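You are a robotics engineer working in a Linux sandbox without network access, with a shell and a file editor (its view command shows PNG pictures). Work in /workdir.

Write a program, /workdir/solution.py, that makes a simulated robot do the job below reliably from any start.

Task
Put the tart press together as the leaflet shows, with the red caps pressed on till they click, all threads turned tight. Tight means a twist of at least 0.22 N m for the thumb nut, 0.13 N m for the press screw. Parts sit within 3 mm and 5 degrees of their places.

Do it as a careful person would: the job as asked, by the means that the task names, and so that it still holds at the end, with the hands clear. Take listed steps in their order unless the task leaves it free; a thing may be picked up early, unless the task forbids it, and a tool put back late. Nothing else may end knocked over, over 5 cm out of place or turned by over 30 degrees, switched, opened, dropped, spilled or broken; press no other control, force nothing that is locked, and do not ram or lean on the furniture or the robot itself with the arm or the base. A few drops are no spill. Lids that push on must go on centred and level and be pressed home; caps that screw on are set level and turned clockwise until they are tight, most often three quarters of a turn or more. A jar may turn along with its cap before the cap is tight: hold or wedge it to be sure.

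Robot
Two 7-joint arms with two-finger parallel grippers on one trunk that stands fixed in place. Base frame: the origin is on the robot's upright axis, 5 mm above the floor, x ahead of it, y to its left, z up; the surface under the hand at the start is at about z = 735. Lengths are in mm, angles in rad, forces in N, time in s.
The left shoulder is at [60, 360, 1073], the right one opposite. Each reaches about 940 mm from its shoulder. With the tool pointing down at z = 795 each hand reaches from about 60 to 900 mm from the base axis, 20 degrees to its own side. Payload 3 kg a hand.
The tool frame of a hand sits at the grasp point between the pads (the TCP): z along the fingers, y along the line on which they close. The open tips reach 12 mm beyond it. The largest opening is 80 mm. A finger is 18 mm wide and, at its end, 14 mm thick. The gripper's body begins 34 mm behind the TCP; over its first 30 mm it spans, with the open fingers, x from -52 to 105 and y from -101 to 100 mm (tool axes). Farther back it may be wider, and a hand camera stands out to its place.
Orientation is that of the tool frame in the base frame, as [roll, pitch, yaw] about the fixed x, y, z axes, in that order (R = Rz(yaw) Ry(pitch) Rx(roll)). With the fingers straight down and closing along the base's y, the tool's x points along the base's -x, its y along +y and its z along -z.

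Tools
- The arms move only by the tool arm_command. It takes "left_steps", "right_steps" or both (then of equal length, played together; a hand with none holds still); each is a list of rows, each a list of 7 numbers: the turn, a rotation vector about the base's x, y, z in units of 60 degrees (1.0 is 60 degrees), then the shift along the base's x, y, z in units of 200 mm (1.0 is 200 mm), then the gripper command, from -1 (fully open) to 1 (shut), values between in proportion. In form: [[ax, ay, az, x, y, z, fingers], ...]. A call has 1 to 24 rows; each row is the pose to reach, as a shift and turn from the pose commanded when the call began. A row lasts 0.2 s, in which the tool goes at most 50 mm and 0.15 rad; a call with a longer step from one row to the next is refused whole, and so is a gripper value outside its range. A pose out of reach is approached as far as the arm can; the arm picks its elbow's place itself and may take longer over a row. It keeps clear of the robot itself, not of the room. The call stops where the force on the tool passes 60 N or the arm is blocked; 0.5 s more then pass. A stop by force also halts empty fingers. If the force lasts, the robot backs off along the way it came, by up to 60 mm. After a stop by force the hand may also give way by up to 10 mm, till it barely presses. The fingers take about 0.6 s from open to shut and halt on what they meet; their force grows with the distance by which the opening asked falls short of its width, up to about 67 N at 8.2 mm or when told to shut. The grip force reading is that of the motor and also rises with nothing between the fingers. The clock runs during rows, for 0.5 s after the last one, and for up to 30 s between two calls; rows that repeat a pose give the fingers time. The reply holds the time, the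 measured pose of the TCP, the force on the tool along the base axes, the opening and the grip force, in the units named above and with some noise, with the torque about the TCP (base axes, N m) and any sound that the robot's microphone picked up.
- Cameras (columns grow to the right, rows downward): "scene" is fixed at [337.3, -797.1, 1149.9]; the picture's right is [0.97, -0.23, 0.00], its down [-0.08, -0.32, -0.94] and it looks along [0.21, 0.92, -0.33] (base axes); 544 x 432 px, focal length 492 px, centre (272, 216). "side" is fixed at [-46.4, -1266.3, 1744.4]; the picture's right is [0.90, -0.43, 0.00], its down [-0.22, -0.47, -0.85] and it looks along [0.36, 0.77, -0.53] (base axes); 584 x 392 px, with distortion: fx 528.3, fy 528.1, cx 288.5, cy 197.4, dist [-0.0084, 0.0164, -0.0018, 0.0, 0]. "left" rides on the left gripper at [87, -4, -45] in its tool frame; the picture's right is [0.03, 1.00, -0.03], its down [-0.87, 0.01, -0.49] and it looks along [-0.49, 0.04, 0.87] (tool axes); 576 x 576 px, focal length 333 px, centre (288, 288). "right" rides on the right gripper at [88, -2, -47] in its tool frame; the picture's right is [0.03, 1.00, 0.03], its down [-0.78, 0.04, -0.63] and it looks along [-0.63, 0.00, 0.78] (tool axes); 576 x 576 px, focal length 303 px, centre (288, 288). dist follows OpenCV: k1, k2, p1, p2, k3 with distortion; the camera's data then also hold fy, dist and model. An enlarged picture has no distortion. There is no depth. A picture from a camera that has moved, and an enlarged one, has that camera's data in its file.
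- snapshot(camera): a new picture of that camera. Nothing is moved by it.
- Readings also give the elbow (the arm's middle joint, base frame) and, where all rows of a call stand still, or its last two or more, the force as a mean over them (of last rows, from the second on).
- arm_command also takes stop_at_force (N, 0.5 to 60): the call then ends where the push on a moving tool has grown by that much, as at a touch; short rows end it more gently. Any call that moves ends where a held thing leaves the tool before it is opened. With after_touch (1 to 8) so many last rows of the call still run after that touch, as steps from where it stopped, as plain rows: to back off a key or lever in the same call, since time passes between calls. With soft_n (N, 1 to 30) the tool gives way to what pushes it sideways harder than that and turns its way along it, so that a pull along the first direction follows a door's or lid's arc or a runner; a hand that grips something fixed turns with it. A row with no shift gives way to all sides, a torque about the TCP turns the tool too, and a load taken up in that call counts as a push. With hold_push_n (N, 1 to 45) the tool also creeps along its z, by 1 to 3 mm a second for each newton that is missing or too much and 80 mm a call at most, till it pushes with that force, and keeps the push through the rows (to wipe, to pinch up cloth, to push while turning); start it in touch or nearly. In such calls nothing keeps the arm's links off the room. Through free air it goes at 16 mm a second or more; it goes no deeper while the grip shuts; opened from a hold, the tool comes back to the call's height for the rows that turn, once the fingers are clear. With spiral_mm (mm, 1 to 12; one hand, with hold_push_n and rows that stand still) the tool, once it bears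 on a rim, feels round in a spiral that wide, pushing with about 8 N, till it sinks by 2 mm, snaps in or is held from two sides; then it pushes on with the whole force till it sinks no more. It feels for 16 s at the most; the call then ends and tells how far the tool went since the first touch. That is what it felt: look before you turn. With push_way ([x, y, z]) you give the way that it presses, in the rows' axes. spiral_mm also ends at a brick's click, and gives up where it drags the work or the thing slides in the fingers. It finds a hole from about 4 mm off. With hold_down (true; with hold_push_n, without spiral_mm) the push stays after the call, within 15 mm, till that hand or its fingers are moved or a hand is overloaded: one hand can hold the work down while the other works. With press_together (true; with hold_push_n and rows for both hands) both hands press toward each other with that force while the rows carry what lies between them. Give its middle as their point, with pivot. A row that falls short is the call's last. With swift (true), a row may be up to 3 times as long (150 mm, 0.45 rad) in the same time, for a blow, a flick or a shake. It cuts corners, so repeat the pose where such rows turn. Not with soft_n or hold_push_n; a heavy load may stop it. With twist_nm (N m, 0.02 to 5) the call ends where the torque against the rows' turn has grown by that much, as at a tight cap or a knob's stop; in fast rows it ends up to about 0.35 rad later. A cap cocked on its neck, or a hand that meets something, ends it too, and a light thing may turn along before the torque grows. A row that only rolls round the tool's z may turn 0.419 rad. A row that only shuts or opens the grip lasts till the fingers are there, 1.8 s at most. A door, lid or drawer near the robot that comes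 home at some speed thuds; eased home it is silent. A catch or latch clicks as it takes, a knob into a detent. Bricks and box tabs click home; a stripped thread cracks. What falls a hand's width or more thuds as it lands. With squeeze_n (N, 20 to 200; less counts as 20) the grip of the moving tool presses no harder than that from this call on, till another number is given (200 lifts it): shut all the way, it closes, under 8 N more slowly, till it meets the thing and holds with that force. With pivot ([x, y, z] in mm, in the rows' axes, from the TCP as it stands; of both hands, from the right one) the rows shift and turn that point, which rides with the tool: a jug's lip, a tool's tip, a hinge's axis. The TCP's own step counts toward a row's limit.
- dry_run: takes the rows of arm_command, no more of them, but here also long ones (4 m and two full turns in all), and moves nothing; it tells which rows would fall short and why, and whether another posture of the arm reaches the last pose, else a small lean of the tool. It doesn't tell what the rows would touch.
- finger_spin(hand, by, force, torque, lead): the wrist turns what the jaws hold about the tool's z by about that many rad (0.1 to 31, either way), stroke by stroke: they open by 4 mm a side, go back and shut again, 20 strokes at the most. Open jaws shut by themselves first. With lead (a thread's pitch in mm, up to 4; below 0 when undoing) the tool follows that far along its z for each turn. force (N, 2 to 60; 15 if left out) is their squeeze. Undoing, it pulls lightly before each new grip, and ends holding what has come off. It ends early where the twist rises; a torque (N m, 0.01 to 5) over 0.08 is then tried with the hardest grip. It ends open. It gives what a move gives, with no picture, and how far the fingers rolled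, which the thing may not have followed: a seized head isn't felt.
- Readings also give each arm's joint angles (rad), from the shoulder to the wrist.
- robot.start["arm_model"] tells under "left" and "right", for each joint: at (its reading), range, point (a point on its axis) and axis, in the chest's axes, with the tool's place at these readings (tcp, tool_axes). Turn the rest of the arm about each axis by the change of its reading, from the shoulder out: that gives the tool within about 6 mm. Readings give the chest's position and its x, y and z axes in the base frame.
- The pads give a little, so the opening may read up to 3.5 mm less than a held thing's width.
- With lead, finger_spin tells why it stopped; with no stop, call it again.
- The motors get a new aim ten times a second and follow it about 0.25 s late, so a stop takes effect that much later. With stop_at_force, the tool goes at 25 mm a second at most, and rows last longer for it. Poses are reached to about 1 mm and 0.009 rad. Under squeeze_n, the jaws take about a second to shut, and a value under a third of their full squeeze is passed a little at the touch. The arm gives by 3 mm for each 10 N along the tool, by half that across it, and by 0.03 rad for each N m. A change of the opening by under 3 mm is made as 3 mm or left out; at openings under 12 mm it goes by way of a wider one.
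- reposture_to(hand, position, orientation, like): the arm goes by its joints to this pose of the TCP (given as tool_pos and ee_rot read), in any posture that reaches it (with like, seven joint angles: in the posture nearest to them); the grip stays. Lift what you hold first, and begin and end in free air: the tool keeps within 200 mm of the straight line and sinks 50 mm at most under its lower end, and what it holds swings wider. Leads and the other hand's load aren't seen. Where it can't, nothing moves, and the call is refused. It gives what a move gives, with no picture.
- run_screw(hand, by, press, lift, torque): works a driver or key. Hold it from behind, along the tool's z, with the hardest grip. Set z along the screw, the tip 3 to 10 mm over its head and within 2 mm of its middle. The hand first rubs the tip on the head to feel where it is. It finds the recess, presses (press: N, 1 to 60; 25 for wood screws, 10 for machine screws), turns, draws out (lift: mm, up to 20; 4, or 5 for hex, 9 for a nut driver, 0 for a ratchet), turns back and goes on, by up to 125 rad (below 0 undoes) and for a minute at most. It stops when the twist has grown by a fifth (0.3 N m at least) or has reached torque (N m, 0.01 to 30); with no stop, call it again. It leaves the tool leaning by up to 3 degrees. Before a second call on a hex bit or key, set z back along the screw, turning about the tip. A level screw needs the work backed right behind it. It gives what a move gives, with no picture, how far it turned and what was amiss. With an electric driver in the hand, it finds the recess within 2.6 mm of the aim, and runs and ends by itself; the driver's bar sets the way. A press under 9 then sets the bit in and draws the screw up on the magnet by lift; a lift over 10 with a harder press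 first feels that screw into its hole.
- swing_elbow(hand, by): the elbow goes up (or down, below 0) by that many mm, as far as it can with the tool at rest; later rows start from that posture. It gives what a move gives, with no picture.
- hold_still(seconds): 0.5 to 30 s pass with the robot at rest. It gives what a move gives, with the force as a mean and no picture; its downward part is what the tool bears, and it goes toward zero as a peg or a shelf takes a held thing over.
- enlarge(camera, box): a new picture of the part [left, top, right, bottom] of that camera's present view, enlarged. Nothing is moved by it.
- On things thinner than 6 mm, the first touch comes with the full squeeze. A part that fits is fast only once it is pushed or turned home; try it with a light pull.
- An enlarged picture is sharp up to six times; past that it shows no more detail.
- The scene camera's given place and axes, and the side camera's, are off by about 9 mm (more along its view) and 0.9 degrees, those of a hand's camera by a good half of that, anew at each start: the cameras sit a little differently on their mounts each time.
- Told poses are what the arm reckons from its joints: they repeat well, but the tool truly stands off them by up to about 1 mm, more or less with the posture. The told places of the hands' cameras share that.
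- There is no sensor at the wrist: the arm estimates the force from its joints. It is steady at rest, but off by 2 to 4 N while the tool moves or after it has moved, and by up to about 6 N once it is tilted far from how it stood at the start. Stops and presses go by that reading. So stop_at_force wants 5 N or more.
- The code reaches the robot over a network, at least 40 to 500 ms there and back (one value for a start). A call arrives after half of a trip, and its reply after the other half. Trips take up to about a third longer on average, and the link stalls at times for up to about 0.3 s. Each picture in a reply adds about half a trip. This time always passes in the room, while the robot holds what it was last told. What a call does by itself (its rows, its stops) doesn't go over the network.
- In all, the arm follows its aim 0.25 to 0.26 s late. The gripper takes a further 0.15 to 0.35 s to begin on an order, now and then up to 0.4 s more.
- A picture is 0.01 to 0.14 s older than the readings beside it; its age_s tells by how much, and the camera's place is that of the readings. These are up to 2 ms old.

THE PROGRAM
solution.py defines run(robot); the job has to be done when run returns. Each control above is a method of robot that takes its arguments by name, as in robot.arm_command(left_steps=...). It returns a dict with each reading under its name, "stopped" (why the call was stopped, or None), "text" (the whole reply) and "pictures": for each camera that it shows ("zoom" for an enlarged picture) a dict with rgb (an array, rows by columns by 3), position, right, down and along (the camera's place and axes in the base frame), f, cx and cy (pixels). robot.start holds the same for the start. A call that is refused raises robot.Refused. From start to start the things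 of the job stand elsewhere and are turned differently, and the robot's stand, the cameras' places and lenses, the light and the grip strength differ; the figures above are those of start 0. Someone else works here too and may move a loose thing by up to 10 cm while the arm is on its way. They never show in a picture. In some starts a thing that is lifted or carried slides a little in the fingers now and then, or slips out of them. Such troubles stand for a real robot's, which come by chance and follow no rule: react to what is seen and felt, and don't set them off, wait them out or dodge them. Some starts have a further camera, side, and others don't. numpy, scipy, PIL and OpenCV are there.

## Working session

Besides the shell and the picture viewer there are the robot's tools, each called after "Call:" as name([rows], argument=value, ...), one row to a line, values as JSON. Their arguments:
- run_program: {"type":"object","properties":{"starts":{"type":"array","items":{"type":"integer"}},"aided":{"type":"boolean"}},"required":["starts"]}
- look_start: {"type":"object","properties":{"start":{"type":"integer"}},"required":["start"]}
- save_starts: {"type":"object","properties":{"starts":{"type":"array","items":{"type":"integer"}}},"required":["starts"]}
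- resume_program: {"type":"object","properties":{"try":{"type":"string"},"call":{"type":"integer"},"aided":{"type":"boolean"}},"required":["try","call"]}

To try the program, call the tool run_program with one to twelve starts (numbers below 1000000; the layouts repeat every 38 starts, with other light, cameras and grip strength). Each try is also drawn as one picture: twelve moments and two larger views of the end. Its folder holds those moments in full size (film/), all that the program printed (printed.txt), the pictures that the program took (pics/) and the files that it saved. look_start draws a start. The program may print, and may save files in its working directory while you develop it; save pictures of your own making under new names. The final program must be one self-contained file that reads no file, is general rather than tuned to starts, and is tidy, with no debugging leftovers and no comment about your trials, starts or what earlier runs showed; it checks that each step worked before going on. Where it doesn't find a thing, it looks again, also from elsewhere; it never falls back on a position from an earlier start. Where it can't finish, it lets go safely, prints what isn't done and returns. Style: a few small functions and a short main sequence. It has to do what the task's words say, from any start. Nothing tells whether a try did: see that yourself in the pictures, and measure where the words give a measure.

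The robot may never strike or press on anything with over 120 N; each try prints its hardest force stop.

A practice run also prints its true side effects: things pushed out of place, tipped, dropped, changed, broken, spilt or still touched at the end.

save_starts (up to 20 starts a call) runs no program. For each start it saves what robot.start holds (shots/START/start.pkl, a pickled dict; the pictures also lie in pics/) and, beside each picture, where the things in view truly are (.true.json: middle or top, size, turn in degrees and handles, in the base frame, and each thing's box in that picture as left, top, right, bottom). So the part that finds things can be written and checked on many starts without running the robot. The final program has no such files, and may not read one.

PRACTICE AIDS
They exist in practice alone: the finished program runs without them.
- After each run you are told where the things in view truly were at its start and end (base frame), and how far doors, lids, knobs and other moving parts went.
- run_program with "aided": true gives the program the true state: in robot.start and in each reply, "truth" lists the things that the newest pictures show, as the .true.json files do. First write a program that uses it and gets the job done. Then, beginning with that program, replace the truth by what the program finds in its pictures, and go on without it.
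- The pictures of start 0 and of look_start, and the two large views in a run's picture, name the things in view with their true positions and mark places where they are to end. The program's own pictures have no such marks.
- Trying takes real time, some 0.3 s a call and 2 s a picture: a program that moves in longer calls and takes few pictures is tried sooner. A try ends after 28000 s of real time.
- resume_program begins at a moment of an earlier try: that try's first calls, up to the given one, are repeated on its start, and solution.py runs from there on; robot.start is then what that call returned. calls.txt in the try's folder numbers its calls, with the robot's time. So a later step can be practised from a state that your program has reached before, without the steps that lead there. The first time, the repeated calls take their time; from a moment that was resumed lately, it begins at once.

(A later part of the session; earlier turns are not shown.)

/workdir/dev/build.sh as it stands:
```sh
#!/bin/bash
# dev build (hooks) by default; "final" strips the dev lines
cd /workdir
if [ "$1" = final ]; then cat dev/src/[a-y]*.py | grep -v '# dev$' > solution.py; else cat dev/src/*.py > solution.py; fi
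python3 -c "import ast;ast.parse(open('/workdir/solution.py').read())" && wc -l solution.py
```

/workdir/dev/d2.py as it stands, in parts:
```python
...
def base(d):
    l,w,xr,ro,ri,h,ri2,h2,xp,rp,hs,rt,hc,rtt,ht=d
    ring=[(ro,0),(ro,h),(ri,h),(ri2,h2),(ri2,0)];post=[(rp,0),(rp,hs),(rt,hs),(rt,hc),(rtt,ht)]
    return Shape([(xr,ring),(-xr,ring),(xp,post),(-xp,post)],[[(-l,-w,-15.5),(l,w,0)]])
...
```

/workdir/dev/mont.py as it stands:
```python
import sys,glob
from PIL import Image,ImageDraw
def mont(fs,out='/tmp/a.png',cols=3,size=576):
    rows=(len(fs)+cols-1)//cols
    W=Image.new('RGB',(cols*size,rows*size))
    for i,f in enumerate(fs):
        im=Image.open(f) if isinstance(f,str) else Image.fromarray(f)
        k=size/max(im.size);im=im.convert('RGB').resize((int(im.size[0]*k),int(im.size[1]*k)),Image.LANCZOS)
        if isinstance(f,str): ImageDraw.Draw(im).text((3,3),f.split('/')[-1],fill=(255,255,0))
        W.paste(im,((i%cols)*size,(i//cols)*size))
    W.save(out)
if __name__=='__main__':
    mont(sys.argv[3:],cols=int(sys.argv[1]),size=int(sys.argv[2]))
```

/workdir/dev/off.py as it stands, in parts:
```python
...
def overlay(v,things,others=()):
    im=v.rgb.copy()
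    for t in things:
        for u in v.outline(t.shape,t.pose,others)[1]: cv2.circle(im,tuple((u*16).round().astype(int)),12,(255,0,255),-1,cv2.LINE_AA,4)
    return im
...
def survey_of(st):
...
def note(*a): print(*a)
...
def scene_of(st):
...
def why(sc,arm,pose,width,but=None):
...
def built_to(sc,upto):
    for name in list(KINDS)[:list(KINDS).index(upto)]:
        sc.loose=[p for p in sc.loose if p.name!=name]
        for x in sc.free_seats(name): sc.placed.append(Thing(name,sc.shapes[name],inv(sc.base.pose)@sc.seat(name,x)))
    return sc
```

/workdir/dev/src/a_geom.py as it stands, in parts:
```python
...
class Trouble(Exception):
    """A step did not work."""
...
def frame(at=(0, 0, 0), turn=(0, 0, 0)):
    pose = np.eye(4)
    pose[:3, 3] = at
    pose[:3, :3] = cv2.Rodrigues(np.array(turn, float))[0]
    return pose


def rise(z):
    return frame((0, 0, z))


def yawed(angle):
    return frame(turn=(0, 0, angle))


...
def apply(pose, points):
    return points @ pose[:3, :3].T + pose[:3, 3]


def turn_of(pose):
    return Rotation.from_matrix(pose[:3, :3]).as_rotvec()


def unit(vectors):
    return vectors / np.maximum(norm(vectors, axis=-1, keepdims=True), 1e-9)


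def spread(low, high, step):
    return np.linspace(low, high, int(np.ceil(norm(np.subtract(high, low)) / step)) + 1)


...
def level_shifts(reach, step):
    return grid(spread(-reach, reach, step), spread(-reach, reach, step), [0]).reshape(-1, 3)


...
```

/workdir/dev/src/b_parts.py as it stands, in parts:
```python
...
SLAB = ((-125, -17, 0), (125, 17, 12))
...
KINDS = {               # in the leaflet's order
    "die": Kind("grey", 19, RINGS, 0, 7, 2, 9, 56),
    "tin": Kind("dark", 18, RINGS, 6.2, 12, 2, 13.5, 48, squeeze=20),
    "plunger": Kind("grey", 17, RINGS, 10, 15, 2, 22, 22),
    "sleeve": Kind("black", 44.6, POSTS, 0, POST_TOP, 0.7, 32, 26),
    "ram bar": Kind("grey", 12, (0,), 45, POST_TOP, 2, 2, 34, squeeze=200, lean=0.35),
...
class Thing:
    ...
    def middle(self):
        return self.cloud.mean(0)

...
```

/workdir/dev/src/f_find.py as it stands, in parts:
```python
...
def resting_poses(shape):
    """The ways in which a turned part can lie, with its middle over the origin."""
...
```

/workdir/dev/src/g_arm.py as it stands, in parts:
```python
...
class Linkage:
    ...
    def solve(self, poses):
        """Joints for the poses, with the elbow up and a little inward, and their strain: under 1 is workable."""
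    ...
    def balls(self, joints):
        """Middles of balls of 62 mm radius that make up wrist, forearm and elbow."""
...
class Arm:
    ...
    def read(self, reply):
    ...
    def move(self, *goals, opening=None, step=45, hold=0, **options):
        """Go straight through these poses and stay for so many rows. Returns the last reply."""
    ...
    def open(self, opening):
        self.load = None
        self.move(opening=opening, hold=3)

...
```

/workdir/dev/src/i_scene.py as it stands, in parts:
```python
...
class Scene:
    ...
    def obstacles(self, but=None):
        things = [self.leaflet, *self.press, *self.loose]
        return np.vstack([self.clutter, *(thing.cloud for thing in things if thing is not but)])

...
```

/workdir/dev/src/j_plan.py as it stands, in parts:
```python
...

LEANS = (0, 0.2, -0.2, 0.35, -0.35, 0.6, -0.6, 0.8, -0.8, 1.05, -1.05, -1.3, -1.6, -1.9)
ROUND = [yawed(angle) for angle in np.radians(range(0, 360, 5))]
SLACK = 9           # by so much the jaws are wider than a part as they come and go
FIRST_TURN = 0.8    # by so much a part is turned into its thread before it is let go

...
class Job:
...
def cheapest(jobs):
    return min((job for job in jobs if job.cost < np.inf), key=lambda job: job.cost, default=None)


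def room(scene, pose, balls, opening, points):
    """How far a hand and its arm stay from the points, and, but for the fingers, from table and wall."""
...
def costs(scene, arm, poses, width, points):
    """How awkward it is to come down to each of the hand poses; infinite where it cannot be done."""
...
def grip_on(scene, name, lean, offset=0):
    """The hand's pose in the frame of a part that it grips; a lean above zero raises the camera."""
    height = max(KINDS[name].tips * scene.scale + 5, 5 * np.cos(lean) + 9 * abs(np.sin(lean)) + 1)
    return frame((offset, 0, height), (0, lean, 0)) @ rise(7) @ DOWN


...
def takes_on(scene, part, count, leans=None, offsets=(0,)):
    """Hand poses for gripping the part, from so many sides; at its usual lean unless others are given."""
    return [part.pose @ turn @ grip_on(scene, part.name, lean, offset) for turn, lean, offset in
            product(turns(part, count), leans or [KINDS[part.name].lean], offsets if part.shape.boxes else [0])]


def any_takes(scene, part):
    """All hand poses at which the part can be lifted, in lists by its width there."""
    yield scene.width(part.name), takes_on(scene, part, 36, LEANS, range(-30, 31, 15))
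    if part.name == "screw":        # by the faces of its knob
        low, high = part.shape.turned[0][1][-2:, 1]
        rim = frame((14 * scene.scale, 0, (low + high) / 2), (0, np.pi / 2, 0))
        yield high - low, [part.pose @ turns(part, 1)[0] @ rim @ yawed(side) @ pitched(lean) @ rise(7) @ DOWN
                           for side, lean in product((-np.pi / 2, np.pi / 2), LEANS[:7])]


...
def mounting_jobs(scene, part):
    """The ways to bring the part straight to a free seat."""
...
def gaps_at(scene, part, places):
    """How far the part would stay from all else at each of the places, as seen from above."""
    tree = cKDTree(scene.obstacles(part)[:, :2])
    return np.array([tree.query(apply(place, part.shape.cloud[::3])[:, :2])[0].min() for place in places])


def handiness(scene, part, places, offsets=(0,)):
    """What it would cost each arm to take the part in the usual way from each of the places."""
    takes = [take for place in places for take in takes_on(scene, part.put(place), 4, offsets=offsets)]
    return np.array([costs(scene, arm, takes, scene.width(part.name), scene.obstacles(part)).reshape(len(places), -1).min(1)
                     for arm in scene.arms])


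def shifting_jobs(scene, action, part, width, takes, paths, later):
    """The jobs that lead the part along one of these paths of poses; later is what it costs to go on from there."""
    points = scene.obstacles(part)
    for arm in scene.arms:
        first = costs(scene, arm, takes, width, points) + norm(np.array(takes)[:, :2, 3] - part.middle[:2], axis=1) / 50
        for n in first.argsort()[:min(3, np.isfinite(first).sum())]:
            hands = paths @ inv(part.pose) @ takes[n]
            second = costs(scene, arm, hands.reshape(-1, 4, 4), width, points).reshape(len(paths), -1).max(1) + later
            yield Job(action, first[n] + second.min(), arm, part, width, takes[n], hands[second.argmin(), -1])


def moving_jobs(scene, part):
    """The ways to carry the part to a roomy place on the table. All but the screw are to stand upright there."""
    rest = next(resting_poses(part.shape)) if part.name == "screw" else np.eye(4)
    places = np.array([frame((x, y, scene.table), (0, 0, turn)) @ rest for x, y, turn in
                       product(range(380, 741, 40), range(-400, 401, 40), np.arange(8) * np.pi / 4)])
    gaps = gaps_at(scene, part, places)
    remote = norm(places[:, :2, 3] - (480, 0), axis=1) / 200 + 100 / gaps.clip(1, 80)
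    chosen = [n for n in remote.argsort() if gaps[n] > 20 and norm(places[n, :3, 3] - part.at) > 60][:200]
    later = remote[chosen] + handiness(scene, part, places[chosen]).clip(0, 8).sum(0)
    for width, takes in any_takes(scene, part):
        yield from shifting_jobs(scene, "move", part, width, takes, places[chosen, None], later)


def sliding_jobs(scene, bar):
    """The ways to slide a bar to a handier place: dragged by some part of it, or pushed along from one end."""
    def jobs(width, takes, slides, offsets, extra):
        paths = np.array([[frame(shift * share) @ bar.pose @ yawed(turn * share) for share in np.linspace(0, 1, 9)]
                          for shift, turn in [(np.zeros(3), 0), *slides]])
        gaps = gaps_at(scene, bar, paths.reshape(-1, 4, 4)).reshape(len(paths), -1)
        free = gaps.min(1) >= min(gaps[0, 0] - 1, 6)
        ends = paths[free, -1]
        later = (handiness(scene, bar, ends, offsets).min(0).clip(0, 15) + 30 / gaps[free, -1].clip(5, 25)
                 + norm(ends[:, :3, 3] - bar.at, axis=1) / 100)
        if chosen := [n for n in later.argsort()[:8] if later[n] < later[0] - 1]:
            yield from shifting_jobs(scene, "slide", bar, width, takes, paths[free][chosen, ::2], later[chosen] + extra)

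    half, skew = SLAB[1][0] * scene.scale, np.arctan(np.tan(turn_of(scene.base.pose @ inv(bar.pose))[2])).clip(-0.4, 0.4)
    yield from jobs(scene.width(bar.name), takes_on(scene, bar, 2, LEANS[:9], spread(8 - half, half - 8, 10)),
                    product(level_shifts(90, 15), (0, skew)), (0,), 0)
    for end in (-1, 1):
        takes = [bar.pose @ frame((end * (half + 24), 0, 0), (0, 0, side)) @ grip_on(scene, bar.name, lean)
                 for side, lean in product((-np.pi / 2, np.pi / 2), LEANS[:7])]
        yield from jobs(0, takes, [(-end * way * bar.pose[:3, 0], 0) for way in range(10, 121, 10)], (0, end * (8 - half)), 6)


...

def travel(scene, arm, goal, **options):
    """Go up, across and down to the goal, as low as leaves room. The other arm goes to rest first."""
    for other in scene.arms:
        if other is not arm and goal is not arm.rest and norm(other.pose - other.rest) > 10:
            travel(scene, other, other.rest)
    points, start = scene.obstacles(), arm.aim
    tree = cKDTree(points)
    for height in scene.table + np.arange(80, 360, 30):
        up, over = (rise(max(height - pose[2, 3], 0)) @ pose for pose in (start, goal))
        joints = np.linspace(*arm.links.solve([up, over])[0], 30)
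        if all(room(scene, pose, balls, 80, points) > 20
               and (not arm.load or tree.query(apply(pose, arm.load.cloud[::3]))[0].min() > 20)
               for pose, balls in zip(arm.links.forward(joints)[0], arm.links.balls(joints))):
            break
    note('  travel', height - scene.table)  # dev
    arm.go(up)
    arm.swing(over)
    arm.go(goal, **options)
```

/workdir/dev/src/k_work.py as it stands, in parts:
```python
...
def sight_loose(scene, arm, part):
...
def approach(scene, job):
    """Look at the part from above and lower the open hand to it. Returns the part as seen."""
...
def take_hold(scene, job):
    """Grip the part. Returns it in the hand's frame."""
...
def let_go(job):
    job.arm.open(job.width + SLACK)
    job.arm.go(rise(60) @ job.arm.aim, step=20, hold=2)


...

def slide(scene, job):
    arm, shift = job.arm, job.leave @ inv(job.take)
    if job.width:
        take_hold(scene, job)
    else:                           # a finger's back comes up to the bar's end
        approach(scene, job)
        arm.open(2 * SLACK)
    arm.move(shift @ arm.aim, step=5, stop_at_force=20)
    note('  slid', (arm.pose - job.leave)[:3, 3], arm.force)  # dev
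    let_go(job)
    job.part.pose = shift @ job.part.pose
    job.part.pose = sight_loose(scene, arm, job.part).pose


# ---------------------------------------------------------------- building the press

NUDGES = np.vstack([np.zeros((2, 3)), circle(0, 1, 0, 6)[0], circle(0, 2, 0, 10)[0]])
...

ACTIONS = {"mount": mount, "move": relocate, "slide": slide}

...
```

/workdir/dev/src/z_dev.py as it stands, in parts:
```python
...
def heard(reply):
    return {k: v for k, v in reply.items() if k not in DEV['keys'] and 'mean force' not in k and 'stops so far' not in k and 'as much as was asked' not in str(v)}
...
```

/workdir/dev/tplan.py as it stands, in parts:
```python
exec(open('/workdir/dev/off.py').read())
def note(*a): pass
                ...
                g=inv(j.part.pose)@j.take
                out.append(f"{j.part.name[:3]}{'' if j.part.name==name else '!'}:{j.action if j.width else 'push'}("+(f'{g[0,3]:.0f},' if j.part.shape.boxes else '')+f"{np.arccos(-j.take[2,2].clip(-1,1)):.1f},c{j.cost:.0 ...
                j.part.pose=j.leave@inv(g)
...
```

```bash
cd /workdir; python3 - <<'E'
p='dev/src/j_plan.py'; s=open(p).read()
s=s.replace("leans or [KINDS[part.name].lean], offsets if part.shape.boxes else [0])]","leans or [KINDS[part.name].lean], offsets)]")
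s=s.replace("takes_on(scene, part, 36, LEANS, range(-30, 31, 15))","takes_on(scene, part, 36, LEANS, range(-30, 31, 15) if part.shape.boxes else (0, -3, 3))")
s=s.replace('''        first = costs(scene, arm, takes, width, points) + norm(np.array(takes)[:, :2, 3] - part.middle[:2], axis=1) / 50
''','''        first = costs(scene, arm, takes, width, points) + np.sqrt(norm((takes @ rise(7))[:, :2, 3] - part.middle[:2], axis=1)) / 4
''')
a=s.index('def sliding_jobs'); b=s.index('def travel')
s=s[:a]+'''def sliding_jobs(scene, action, bar, width, takes, slides):
    """The jobs that bring a bar to a handier place by one of these slides, each a shift and a turn."""
    paths = np.array([[frame(shift * share) @ bar.pose @ yawed(turn * share) for share in np.linspace(0, 1, 9)]
                      for shift, turn in [(np.zeros(3), 0), *slides]])
    gaps = gaps_at(scene, bar, paths.reshape(-1, 4, 4)).reshape(len(paths), -1)
    free = gaps.min(1) >= min(gaps[0, 0] - 1, 6)
    ends = paths[free, -1]
    later = np.minimum(handiness(scene, bar, ends), 8 + handiness(scene, bar, ends, (-110, 110))).min(0).clip(0, 20)
    later += 30 / gaps[free, -1].clip(5, 25) + norm(ends[:, :3, 3] - bar.at, axis=1) / 100
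    if chosen := [n for n in later.argsort()[:12] if later[n] < later[0] - 1]:
        yield from shifting_jobs(scene, action, bar, width, takes, paths[free][chosen, ::2], later[chosen])


def dragging_jobs(scene, bar):
    """The ways to drag a bar over the table by any stretch of it."""
    skew = np.arctan(np.tan(turn_of(scene.base.pose @ inv(bar.pose))[2])).clip(-0.4, 0.4)
    takes = takes_on(scene, bar, 2, LEANS[:9], spread(-117, 117, 10) * scene.scale)
    return sliding_jobs(scene, "drag", bar, scene.width(bar.name), takes, product(level_shifts(90, 15), (0, skew)))


def pushing_jobs(scene, bar):
    """The ways to push a bar: at one end with the shut fingers, or at one side with the open ones."""
    for (axis, width, finger), sign in product(((0, 0, 19), (1, 60, 11)), (-1, 1)):
        way = sign * bar.pose[:3, axis]
        start = frame(-way * (SLAB[1][axis] * scene.scale + finger + RUN_UP)) @ bar.pose
        takes = [start @ yawed(side) @ grip_on(scene, bar.name, lean) for side, lean in product((-np.pi / 2, np.pi / 2), LEANS[:9])]
        yield from sliding_jobs(scene, "push", bar, width, takes, [(way * far, 0) for far in range(15, 200, 15)])


def next_job(scene, name):
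    """Mount a part of that name if one is at hand; else bring it to hand; else clear what hems it in."""
    parts = [part for part in scene.loose if part.name == name]
    if not parts:
        raise Trouble(f"no {name} is to be seen")
    if job := cheapest(job for part in parts for job in mounting_jobs(scene, part)):
        return job
    gaps = {part: min(cdist(part.cloud, wanted.cloud).min() for wanted in parts) for part in scene.loose}
    for part in sorted((part for part in gaps if gaps[part] < 100), key=gaps.get):
        kinds = (moving_jobs, dragging_jobs, pushing_jobs) if part.shape.boxes else (moving_jobs,)
        if job := cheapest(job for jobs in kinds for job in jobs(scene, part)):
            return job
    raise Trouble(f"the {name} is out of the hands' reach")


'''+s[b:]
s=s.replace("LEANS = (0, 0.2, -0.2, 0.35, -0.35, 0.6, -0.6, 0.8,","LEANS = (0, 0.2, -0.2, 0.35, -0.35, 0.5, -0.5, 0.65, -0.65, 0.8,").replace("LEANS[:7]","LEANS[:9]")
s=s.replace("FIRST_TURN = ","RUN_UP = 5          # so far from a bar the fingers come down to push it\nFIRST_TURN = ")
open(p,'w').write(s)
p='dev/src/k_work.py'; s=open(p).read()
a=s.index('def slide('); b=s.index('# ---------------------------------------------------------------- building')
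s=s[:a]+'''def slide(scene, job):
    """Drag or push a bar over the table."""
    arm, shift = job.arm, job.leave @ inv(job.take)
    if job.action == "drag":
        take_hold(scene, job)
    else:
        approach(scene, job)
        arm.move(frame(RUN_UP * unit(shift[:3, 3])) @ arm.aim, step=3)
    arm.move(shift @ arm.aim, step=5, stop_at_force=20)
    note('  slid', (arm.pose - job.leave)[:3, 3], arm.force)  # dev
    let_go(job)
    job.part.pose = shift @ job.part.pose
    job.part.pose = sight_loose(scene, arm, job.part).pose


'''+s[b:]
s=s.replace('"slide": slide}','"drag": slide, "push": slide}')
open(p,'w').write(s)
p='dev/tplan.py'; s=open(p).read()
s=s.replace("{j.action if j.width else 'push'}(","{j.action}{norm((j.leave-j.take)[:3,3]):.0f}(")
open(p,'w').write(s)
E
cat > /tmp/z.py <<'E'
exec(open('/workdir/dev/off.py').read())
def near(sc,n): return min((p for p in sc.loose if p.name==n),key=lambda p:norm(p.at-sc.base.at))
for st,n in ((3,'screw'),(24,'cap'),(25,'bridge'),(26,'ram bar'),(26,'bridge'),(23,'ram bar')):
    sc=built_to(scene_of(st),n); p=near(sc,n)
    print(st,n,[(j.action,j.arm.side[0],round(j.width),round(j.cost,1),round(norm((j.leave-j.take)[:3,3])),round(np.arccos(-j.take[2,2]),2)) for f in ((moving_jobs,dragging_jobs,pushing_jobs) if p.shape.boxes else (moving_jobs,)) for j in f(sc,p)].__repr__().replace('np.float64',''))
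sc=built_to(scene_of(3),'screw'); p=near(sc,'screw'); w,T=list(any_takes(sc,p))[1]; arm=sc.arms[1]
print(costs(sc,arm,T,w,sc.obstacles(p)),[room(sc,t,b,w+9,sc.obstacles(p)) for t,b in zip(T,arm.links.balls(arm.links.solve(T)[0]))][9])
E
python3 /tmp/z.py
```

```text
3 screw [('move', 'r', 12, (inf), 277, (0.45)), ('move', 'r', 12, (inf), 276, (0.35)), ('move', 'r', 12, (inf), 279, (0.7))]
24 cap [('move', 'r', 21, (10.8), 204, (0.35))]
25 bridge [('push', 'r', 0, (inf), 150, (0.2)), ('push', 'l', 60, (6.9), 30, (0.35)), ('push', 'l', 60, (7.0), 45, (0.2))]
26 ram bar [('drag', 'r', 33, (inf), 43, (0.2)), ('push', 'l', 0, (inf), 150, (0.2)), ('push', 'l', 0, (inf), 150, (0.35)), ('push', 'l', 0, (19.2), 150, (0.2)), ('push', 'l', 60, (19.8), 15, (0.0))]
26 bridge []
23 ram bar [('drag', 'l', 33, (inf), 45, (0.0)), ('drag', 'r', 33, (inf), 45, (0.2)), ('drag', 'r', 33, (inf), 45, (0.2)), ('drag', 'r', 33, (inf), 45, (0.35)), ('push', 'l', 0, (23.9), 45, (0.35)), ('push', 'l', 0, (24.5), 45, (0.2)), ('push', 'r', 0, (24.5), 45, (0.2)), ('push', 'l', 60, (21.3), 15, (0.0)), ('push', 'l', 60, (22.0), 15, (0.2)), ('push', 'l', 60, (22.1), 15, (0.2)), ('push', 'r', 60, (21.3), 15, (0.0)), ('push', 'r', 60, (22.0), 15, (0.2)), ('push', 'r', 60, (22.1), 15, (0.2))]
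[ inf  inf  inf  inf  inf  inf  inf 7.04  inf  inf  inf 2.33  inf 1.98  inf  inf  inf  inf] -3.400693203673768
```

```bash
cd /workdir; python3 - <<'E'
p='dev/src/j_plan.py'; s=open(p).read()
s=s.replace('''rest = next(resting_poses(part.shape)) if''','''rest = inv(frame((*part.middle[:2], scene.table))) @ part.pose if''')
open(p,'w').write(s)
E
cat > /tmp/z.py <<'E'
exec(open('/workdir/dev/off.py').read())
def near(sc,n): return min((p for p in sc.loose if p.name==n),key=lambda p:norm(p.at-sc.base.at))
sc=built_to(scene_of(26),'bridge'); bar=near(sc,'bridge')
print(apply(inv(sc.leaflet.pose)@bar.pose,np.array([[x,y,0] for x in(-120,0,120) for y in (-16,16)]))[:,0])
way=bar.pose[:3,1]*-np.sign(bar.pose[0,1]); start=frame(-way*(17*sc.scale+16))@bar.pose
for side,lean in product((-np.pi/2,np.pi/2),(.35,.5,.65,.8,-.35,-.5,-.65,-.8)):
    t=start@yawed(side)@grip_on(sc,'bridge',lean)
    if t[0,2]>0: print(side,lean,why(sc,sc.arms[1],t,60,bar))
V=survey_of(26)[0]
mont([overlay(v,[sc.leaflet,bar]) for v in (V[2],V[9])],cols=2,size=700)
E
python3 /tmp/z.py
```

```text
[-26.06 -53.27 -29.51 -56.72 -32.95 -60.17]
-1.5707963267948966 -0.35 strain [154.4  109.83] 
-1.5707963267948966 -0.5 strain [296.57  52.62] base/ball1:-4
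-1.5707963267948966 -0.65 strain [221.65   1.05] base/ball1:-16 plunger/ball0:-28 ram bar/ball0:-18 bush/ball0:3 cap/ball0:-35 pad/ball0:-21
-1.5707963267948966 -0.8 strain [18.86  0.6 ] base/wrist:1
1.5707963267948966 0.35 strain [106.2   77.13] leaflet/cam:-9 base/ball0:-5 sleeve/ball0:-6 ram bar/ball0:-23 bush/ball0:-12
1.5707963267948966 0.5 strain [47.24 55.99] base/ball0:-44 die/ball0:-13 tin/ball0:-10 plunger/ball0:-9 sleeve/ball0:-50 ram bar/ball0:-54 bush/ball0:-44 cap/ball0:3
1.5707963267948966 0.65 strain [31.63  1.06] 
1.5707963267948966 0.8 strain [166.55   0.6 ] base/ball1:-24 base/wrist:1 die/ball0:-14 tin/ball0:-19 plunger/ball0:-52 sleeve/ball0:-12 ram bar/ball0:-50 bush/ball0:-18 cap/ball0:-58 pad/ball0:-26
```

View /tmp/a.png

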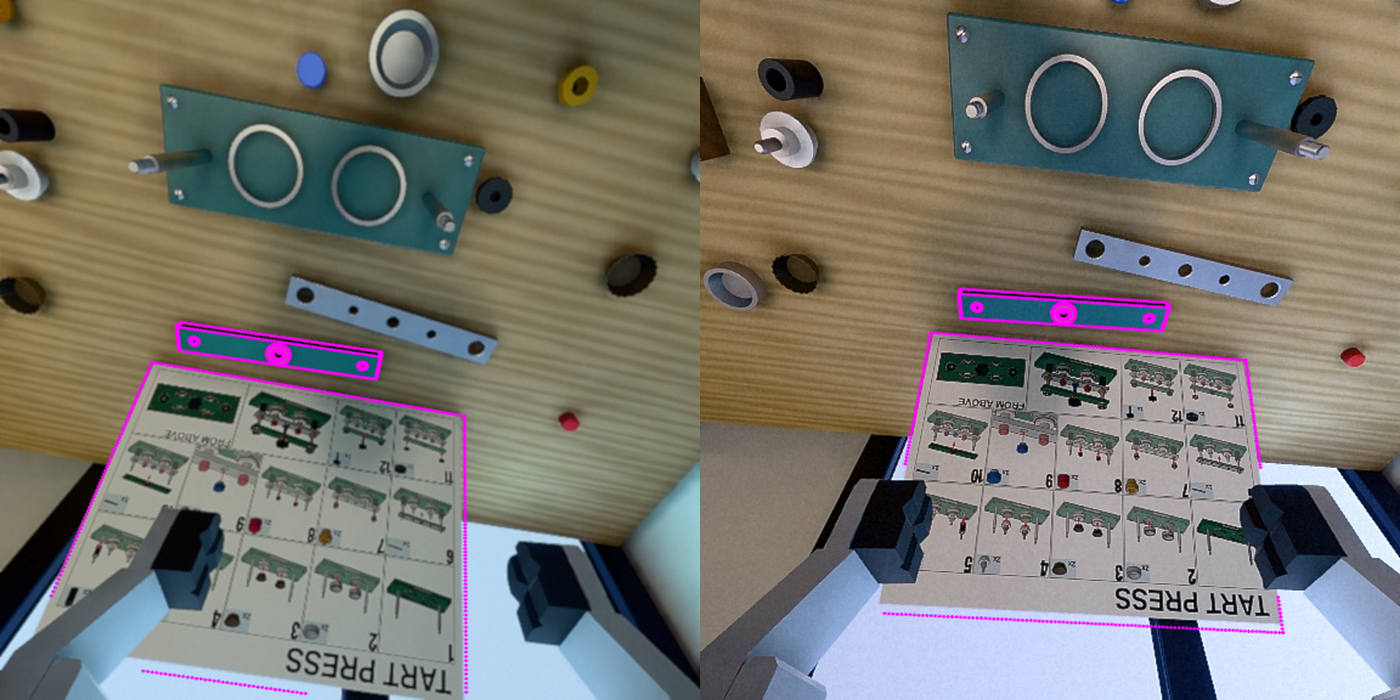

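```bash
cd /workdir; python3 - <<'E'
p='dev/src/j_plan.py'; s=open(p).read()
a=s.index('def pushing_jobs'); b=s.index('def next_job')
s=s[:a]+'''def pushing_jobs(scene, bar):
    """The ways to push a bar: at an end, at the middle of a side, or near the end of a side, which swings it round."""
    pushes = [(0, 0, 19, 0), (1, 60, 11, 0), (1, 0, 11, -1), (1, 0, 11, 1)]
    for (axis, width, finger, end), sign in product(pushes, (-1, 1)):
        way = sign * bar.pose[:3, axis]
        start = frame(-way * (SLAB[1][axis] * scene.scale + finger + RUN_UP) + end * 100 * bar.pose[:3, 0]) @ bar.pose
        takes = [start @ yawed(side) @ grip_on(scene, bar.name, lean) for side, lean in product((-np.pi / 2, np.pi / 2), LEANS[:9])]
        slides = [(way * far, sign * end * far / 55) for far in (range(5, 31, 5) if end else range(15, 200, 15))]
        yield from sliding_jobs(scene, "push", bar, width, takes, slides)


'''+s[b:]
open(p,'w').write(s)
p='dev/src/k_work.py'; s=open(p).read()
s=s.replace("unit(shift[:3, 3])","unit((job.leave - job.take)[:3, 3])")
open(p,'w').write(s)
E
cat > dev/sum.sh <<'E'
#!/bin/bash
# compact summary of the last run batch (or the given number)
cd /workdir; n=${1:-$(ls runs | tail -1 | cut -d_ -f1)}
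for d in runs/${n}_start*; do echo "--- $d $(tail -1 $d/notes.txt)"; grep -E "TROUBLE|SLID|Error|File |  move |posture|heard.*(thud|crack)|passed its limit|^[0-9]+ (move|drag|push)" $d/notes.txt | cut -c1-${2:-110} | head -${3:-14}; grep "  down" $d/notes.txt | grep -v "\[0.00 0.00\]" | cut -c1-100 | head -4; done
E
chmod +x dev/sum.sh; dev/build.sh;  export OMP_NUM_THREADS=1 OPENBLAS_NUM_THREADS=1; (python3 dev/tplan.py 3 23 24 > /tmp/p1.txt 2>&1 &  python3 dev/tplan.py 25 26 > /tmp/p2.txt 2>&1; wait); cat /tmp/p1.txt /tmp/p2.txt | cut -c1-330
```

```text
1460 solution.py
3: ram:drag90(102,0.0,c9) nut:move533(0.5,c6) scr:move280(0.4,c10) 37s
23: ram:push15(0,0.0,c21) ram:drag54(-115,0.4,c19) ram bar:c10 scr:move448(0.0,c9) 51s
24: tin:move290(0.2,c6) plu:move571(0.2,c6) ram:drag62(111,0.2,c13) cap:move204(0.4,c11) bri:push45(0,0.2,c9) screw:c8 82s
25: sle:move537(0.5,c7) bri:push30(0,0.3,c7) scr:move307(0.0,c8) 29s
26: ram:push29(-100,0.2,c17) ram:drag52(86,0.3,c9) cap:move609(0.6,c8) bridge:NONE nut:move249(0.3,c6) scr:move367(0.3,c8) 53s
```

Call:
run_program(starts=[1,2,4,6], aided=true)

```text
start 1: the program ran to its end; ended at 1070 s after 647 calls; force stops 0; side effects: none; picture: runs/029_start1/film.png
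truly, at the start (base frame, mm): press die middle [714.0, -170.0, 758.0], turned -178.0 degrees; fluted tart tin middle [668.0, -114.0, 757.0], turned -142.0 degrees; press plunger middle [702.0, 253.0, 778.0], turned -140.0 degrees; stop sleeve middle [522.0, -320.0, 771.0], turned -88.0 degrees; guide bush middle [460.0, -182.0, 759.0], turned 49.0 degrees; press die middle [599.0, 406.0, 758.0], turned 68.0 degrees; fluted tart tin middle [558.0, 228.0, 757.0], turned -134.0 degrees; press plunger middle [391.0, 119.0, 778.0], turned 141.0 degrees; stop sleeve middle [545.0, -274.0, 771.0], turned -27.0 degrees; guide bush middle [664.0, -206.0, 759.0], turned 101.0 degrees; ram bar middle [659.0, 58.0, 754.0], turned -84.0 degrees; thrust pad middle [397.0, -126.0, 757.0], turned -92.0 degrees; press bridge middle [740.0, 29.0, 756.0], turned -88.0 degrees; plunger cap middle [454.0, 34.0, 757.0], turned 129.0 degrees; thumb nut middle [476.0, -269.0, 756.0], turned -166.0 degrees; plunger cap middle [318.0, -294.0, 757.0], turned 106.0 degrees
truly, at the end (base frame, mm): press die middle [563.0, -29.0, 778.0], turned -115.0 degrees; fluted tart tin middle [559.0, 67.0, 783.0], turned 116.0 degrees; press plunger middle [563.0, -28.0, 806.0], turned -77.0 degrees; stop sleeve middle [566.0, -85.0, 791.0], turned -111.0 degrees; guide bush middle [567.0, -85.0, 826.0], turned 45.0 degrees; press die middle [559.0, 67.0, 778.0], turned 11.0 degrees; fluted tart tin middle [563.0, -29.0, 783.0], turned -101.0 degrees; press plunger middle [559.0, 67.0, 806.0], turned 84.0 degrees; stop sleeve middle [555.0, 123.0, 791.0], turned -29.0 degrees; guide bush middle [566.0, -85.0, 847.0], turned 101.0 degrees; ram bar middle [561.0, 19.0, 819.0], turned 93.0 degrees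; thrust pad middle [397.0, -126.0, 757.0], turned -92.0 degrees; press bridge middle [740.0, 29.0, 756.0], turned -88.0 degrees; plunger cap middle [454.0, 34.0, 757.0], turned 129.0 degrees; thumb nut middle [476.0, -269.0, 756.0], turned -166.0 degrees; plunger cap middle [318.0, -294.0, 757.0], turned 106.0 degrees
Looking again: the right hand did not get where it was sent.
Looking again: the right hand did not get where it was sent.
Stopped: the bush could not be brought into its place. Not done: bush, cap, pad, bridge, nut, screw.

start 2: the program ran to its end; ended at 1791 s after 727 calls; force stops 1, the hardest at 70 N; side effects: none; picture: runs/029_start2/film.png
truly, at the start (base frame, mm): press die middle [847.0, -317.0, 751.0], turned -31.0 degrees; fluted tart tin middle [910.0, -250.0, 751.0], turned -113.0 degrees; press plunger middle [772.0, 248.0, 771.0], turned -74.0 degrees; stop sleeve middle [778.0, 489.0, 764.0], turned 162.0 degrees; guide bush middle [421.0, -121.0, 752.0], turned 105.0 degrees; press die middle [433.0, 149.0, 751.0], turned -145.0 degrees; fluted tart tin middle [528.0, 293.0, 751.0], turned -114.0 degrees; press plunger middle [545.0, -142.0, 771.0], turned -79.0 degrees; stop sleeve middle [683.0, -160.0, 764.0], turned 145.0 degrees; guide bush middle [583.0, -178.0, 752.0], turned 152.0 degrees; ram bar middle [767.0, -48.0, 748.0], turned -78.0 degrees; thrust pad middle [447.0, 7.0, 751.0], turned 129.0 degrees; press bridge middle [672.0, 131.0, 750.0], turned -80.0 degrees; plunger cap middle [485.0, 113.0, 751.0], turned 116.0 degrees; thumb nut middle [580.0, 438.0, 750.0], turned 152.0 degrees; plunger cap middle [754.0, -355.0, 751.0], turned 33.0 degrees
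truly, at the end (base frame, mm): press die middle [614.0, -9.0, 771.0], turned 71.0 degrees; fluted tart tin middle [614.0, -9.0, 776.0], turned -1.0 degrees; press plunger middle [615.0, -9.0, 800.0], turned -7.0 degrees; stop sleeve middle [598.0, 141.0, 784.0], turned 157.0 degrees; guide bush middle [599.0, 142.0, 817.0], turned 104.0 degrees; press die middle [604.0, 85.0, 771.0], turned 161.0 degrees; fluted tart tin middle [604.0, 86.0, 776.0], turned -168.0 degrees; press plunger middle [605.0, 86.0, 800.0], turned -122.0 degrees; stop sleeve middle [620.0, -65.0, 784.0], turned 144.0 degrees; guide bush middle [620.0, -65.0, 818.0], turned 134.0 degrees; ram bar middle [610.0, 38.0, 812.0], turned -84.0 degrees; thrust pad middle [609.0, 39.0, 819.0], turned 85.0 degrees; press bridge middle [609.0, 38.0, 868.0], turned -84.0 degrees; plunger cap middle [615.0, -9.0, 827.0], turned 172.0 degrees; thumb nut middle [599.0, 141.0, 880.0], turned -20.0 degrees; plunger cap middle [605.0, 86.0, 827.0], turned -7.0 degrees
Looking again: the cap is not between the fingers.
The tart press is put together.

start 4: the program ran to its end; ended at 2193 s after 972 calls; force stops 2, the hardest at 63 N; side effects: none; picture: runs/029_start4/film.png
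truly, at the start (base frame, mm): press die middle [407.0, 218.0, 754.0], turned -71.0 degrees; fluted tart tin middle [529.0, -118.0, 754.0], turned -156.0 degrees; press plunger middle [561.0, 553.0, 774.0], turned 57.0 degrees; stop sleeve middle [468.0, 27.0, 767.0], turned 13.0 degrees; guide bush middle [786.0, -218.0, 755.0], turned 100.0 degrees; press die middle [586.0, 471.0, 754.0], turned 66.0 degrees; fluted tart tin middle [355.0, 333.0, 754.0], turned -43.0 degrees; press plunger middle [778.0, 472.0, 774.0], turned -68.0 degrees; stop sleeve middle [510.0, 123.0, 767.0], turned -64.0 degrees; guide bush middle [795.0, -74.0, 755.0], turned 152.0 degrees; ram bar middle [754.0, 193.0, 751.0], turned 98.0 degrees; thrust pad middle [484.0, 198.0, 754.0], turned -178.0 degrees; press bridge middle [675.0, 216.0, 753.0], turned 109.0 degrees; plunger cap middle [593.0, 391.0, 754.0], turned 155.0 degrees; thumb nut middle [657.0, 73.0, 753.0], turned -40.0 degrees; plunger cap middle [645.0, 167.0, 754.0], turned 4.0 degrees
truly, at the end (base frame, mm): press die middle [572.0, 240.0, 774.0], turned -128.0 degrees; fluted tart tin middle [572.0, 240.0, 779.0], turned 141.0 degrees; press plunger middle [572.0, 240.0, 802.0], turned 0.0 degrees; stop sleeve middle [569.0, 295.0, 786.0], turned 10.0 degrees; guide bush middle [580.0, 90.0, 819.0], turned 99.0 degrees; press die middle [577.0, 145.0, 774.0], turned 145.0 degrees; fluted tart tin middle [577.0, 145.0, 779.0], turned 19.0 degrees; press plunger middle [577.0, 146.0, 802.0], turned -5.0 degrees; stop sleeve middle [580.0, 90.0, 786.0], turned -82.0 degrees; guide bush middle [569.0, 295.0, 819.0], turned 152.0 degrees; ram bar middle [575.0, 192.0, 814.0], turned -87.0 degrees; thrust pad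 middle [575.0, 193.0, 821.0], turned 135.0 degrees; press bridge middle [575.0, 193.0, 870.0], turned 93.0 degrees; plunger cap middle [577.0, 146.0, 829.0], turned -57.0 degrees; thumb nut middle [569.0, 295.0, 882.0], turned -89.0 degrees; plunger cap middle [572.0, 240.0, 829.0], turned 132.0 degrees
Looking again: the left arm did not get where it was sent.
Looking again: the left hand did not get where it was sent.
Looking again: the left hand did not get where it was sent.
Looking again: the robot refused a move: it found no way there; nothing moved.
Looking again: the robot refused a move: it found no way there; nothing moved.
Looking again: the screw is out of the hands' reach.
Stopped: the screw is out of the hands' reach. Not done: screw.

start 6: the program ran to its end; ended at 1083 s after 584 calls; force stops 0; side effects: none; picture: runs/029_start6/film.png
truly, at the start (base frame, mm): press die middle [632.0, -181.0, 751.0], turned -65.0 degrees; fluted tart tin middle [730.0, -146.0, 750.0], turned -67.0 degrees; press plunger middle [572.0, 191.0, 769.0], turned 165.0 degrees; stop sleeve middle [696.0, -269.0, 763.0], turned -19.0 degrees; guide bush middle [694.0, 85.0, 751.0], turned 22.0 degrees; press die middle [563.0, 300.0, 751.0], turned -112.0 degrees; fluted tart tin middle [570.0, -359.0, 750.0], turned -38.0 degrees; press plunger middle [515.0, -101.0, 769.0], turned 131.0 degrees; stop sleeve middle [701.0, 177.0, 763.0], turned 36.0 degrees; guide bush middle [730.0, -425.0, 751.0], turned -12.0 degrees; ram bar middle [808.0, 47.0, 747.0], turned 91.0 degrees; thrust pad middle [500.0, 47.0, 750.0], turned 140.0 degrees; press bridge middle [452.0, -134.0, 749.0], turned 110.0 degrees; plunger cap middle [636.0,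 362.0, 750.0], turned -7.0 degrees; thumb nut middle [717.0, 9.0, 749.0], turned 6.0 degrees; plunger cap middle [746.0, -209.0, 750.0], turned 93.0 degrees
truly, at the end (base frame, mm): press die middle [620.0, 33.0, 769.0], turned 147.0 degrees; fluted tart tin middle [622.0, -57.0, 774.0], turned -45.0 degrees; press plunger middle [620.0, 33.0, 796.0], turned 111.0 degrees; stop sleeve middle [623.0, -111.0, 781.0], turned -19.0 degrees; guide bush middle [618.0, 87.0, 814.0], turned -159.0 degrees; press die middle [622.0, -57.0, 769.0], turned -31.0 degrees; fluted tart tin middle [619.0, 34.0, 774.0], turned -97.0 degrees; press plunger middle [622.0, -57.0, 796.0], turned -168.0 degrees; stop sleeve middle [618.0, 87.0, 781.0], turned 37.0 degrees; guide bush middle [623.0, -111.0, 818.0], turned -86.0 degrees; ram bar middle [621.0, -12.0, 808.0], turned -88.0 degrees; thrust pad middle [500.0, 47.0, 750.0], turned 140.0 degrees; press bridge middle [452.0, -134.0, 749.0], turned 110.0 degrees; plunger cap middle [636.0, 362.0, 750.0], turned -7.0 degrees; thumb nut middle [717.0, 9.0, 749.0], turned 6.0 degrees; plunger cap middle [746.0, -209.0, 750.0], turned 93.0 degrees
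Looking again: the left hand did not get where it was sent.
Looking again: no bush is to be seen.
Looking again: no bush is to be seen.
Looking again: no bush is to be seen.
Looking again: no bush is to be seen.
Stopped: no bush is to be seen. Not done: bush, cap, pad, bridge, nut, screw.
```

```bash
cd /workdir; dev/sum.sh
```

```text
--- runs/029_start1 647 == end sim 1070.40 real 895.11
209   posture [0.34 0.02 -0.17 2.40 0.01 0.73 0.17] ([[ 0.18  0.02 -0.01  2.4   0.    0.73  0.17]] [0.00])
303   TROUBLE <run_path>.Trouble: the right hand did not get where it was sent
304    move right [5.72 0.48 -7.74] [3.69 6.00 -2.38] [0.90 3.60 -2.10]
494   TROUBLE <run_path>.Trouble: the right hand did not get where it was sent
495    move right [6.42 0.75 -7.60] [-0.31 4.01 -4.85] [0.70 2.60 -1.40]
--- runs/029_start2 727 == end sim 1790.50 real 1431.50
127 move tin right 7.99 [910.44 -250.00 741.57] [-0.93 -0.16 -0.34] [378.62 -41.97 766.46] [-0.54 -0.77 -0.34]
362   held cap [10.48 0.00 -3.16] [-0.01 149.18 0.00] 0.06 0.19 SLID
362   TROUBLE <run_path>.Trouble: the cap is not between the fingers
497 drag bridge left 7.46 [672.74 130.54 741.57] [-0.17 0.97 -0.20] [723.66 248.00 756.12] [-0.10 0.97 -0.20]
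657   held screw [2.72 0.10 -2.06] [-0.17 -4.96 0.11] 0.41 0.55 SLID
671    * arm_command {'stopped in row 6 (right hand)': 'the force on the tool passed its limit at 70 N (the re
671    move right [-21.94 0.51 -39.95] [4.98 -0.57 1.81] [-0.50 -2.80 -0.20]
267   down sleeve False [1.00 0.00] [1.15 0.21 -0.40] [-1.50 -0.10 0.90]
--- runs/029_start4 972 == end sim 2192.40 real 1667.27
30   posture [0.25 0.13 0.07 2.22 -0.01 0.78 -2.82] ([[ 0.36  0.13 -0.04  2.22  0.01  0.78 -2.83]] [0.00])
94    * reposture_to {'heard': 'thud', 'stopped (left hand)': 'the held thing left the tool; the commanded pos
94    move left [-293.00 139.97 0.76] [4.51 1.21 1358.54] [2.60 -1.20 1.20]
94   posture [-0.15 0.14 -0.05 2.24 0.01 0.76 -0.48] ([[ 0.45  0.2  -0.06  2.16  0.01  0.78  1.48]] [0.17])
94   TROUBLE <run_path>.Trouble: the left arm did not get where it was sent
180 move tin left 6.94 [355.38 332.74 744.64] [-0.97 0.17 0.20] [461.37 -80.24 769.65] [-0.97 0.17 0.20]
277   posture [0.34 0.07 0.14 2.34 -0.01 0.73 0.75] ([[ 0.5   0.07 -0.02  2.34  0.    0.73  0.74]] [0.00])
306 push ram bar left 16.24 [755.00 192.57 744.64] [-0.99 -0.14 -0.00] [747.96 241.30 758.59] [-0.99 -0.14 -0.
335   held ram bar [-1.79 0.22 5.14] [-0.06 -1.94 -0.09] 0.45 0.83 SLID
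372 move bush right 6.26 [796.53 -74.47 744.64] [-0.75 -0.63 -0.20] [458.93 -80.89 767.21] [-0.75 -0.63 -0.20]
446    * arm_command {'stopped in row 14 (left hand)': 'the force on the tool passed its limit at 63 N (the re
446    move left [-1.89 2.37 -30.59] [-5.59 -9.00 0.81] [1.50 1.60 7.30]
448 move cap left 7.31 [644.52 166.25 744.64] [0.98 0.00 -0.20] [458.61 -40.00 760.40] [-0.98 0.00 -0.20]
492    * arm_command {'stopped in row 13 (left hand)': 'the force on the tool passed its limit at 61 N (the re
--- runs/029_start6 584 == end sim 1082.40 real 878.91
83 move die right 7.41 [632.91 -180.71 741.00] [-0.17 -0.97 -0.20] [378.63 40.24 761.29] [-0.97 0.17 -0.20]
245 push ram bar left 8.01 [808.59 46.50 741.00] [-0.98 -0.01 -0.20] [795.07 150.91 755.55] [-0.94 -0.27 -0.20
340 move bush left 12.00 [622.85 -109.88 809.52] [-0.19 -0.77 0.60] [497.88 -43.67 761.88] [0.40 0.69 0.61]
353   TROUBLE <run_path>.Trouble: the left hand did not get where it was sent
354    move left [-2.02 0.39 2.10] [1.25 -3.40 -0.83] [0.20 1.00 -2.10]
```

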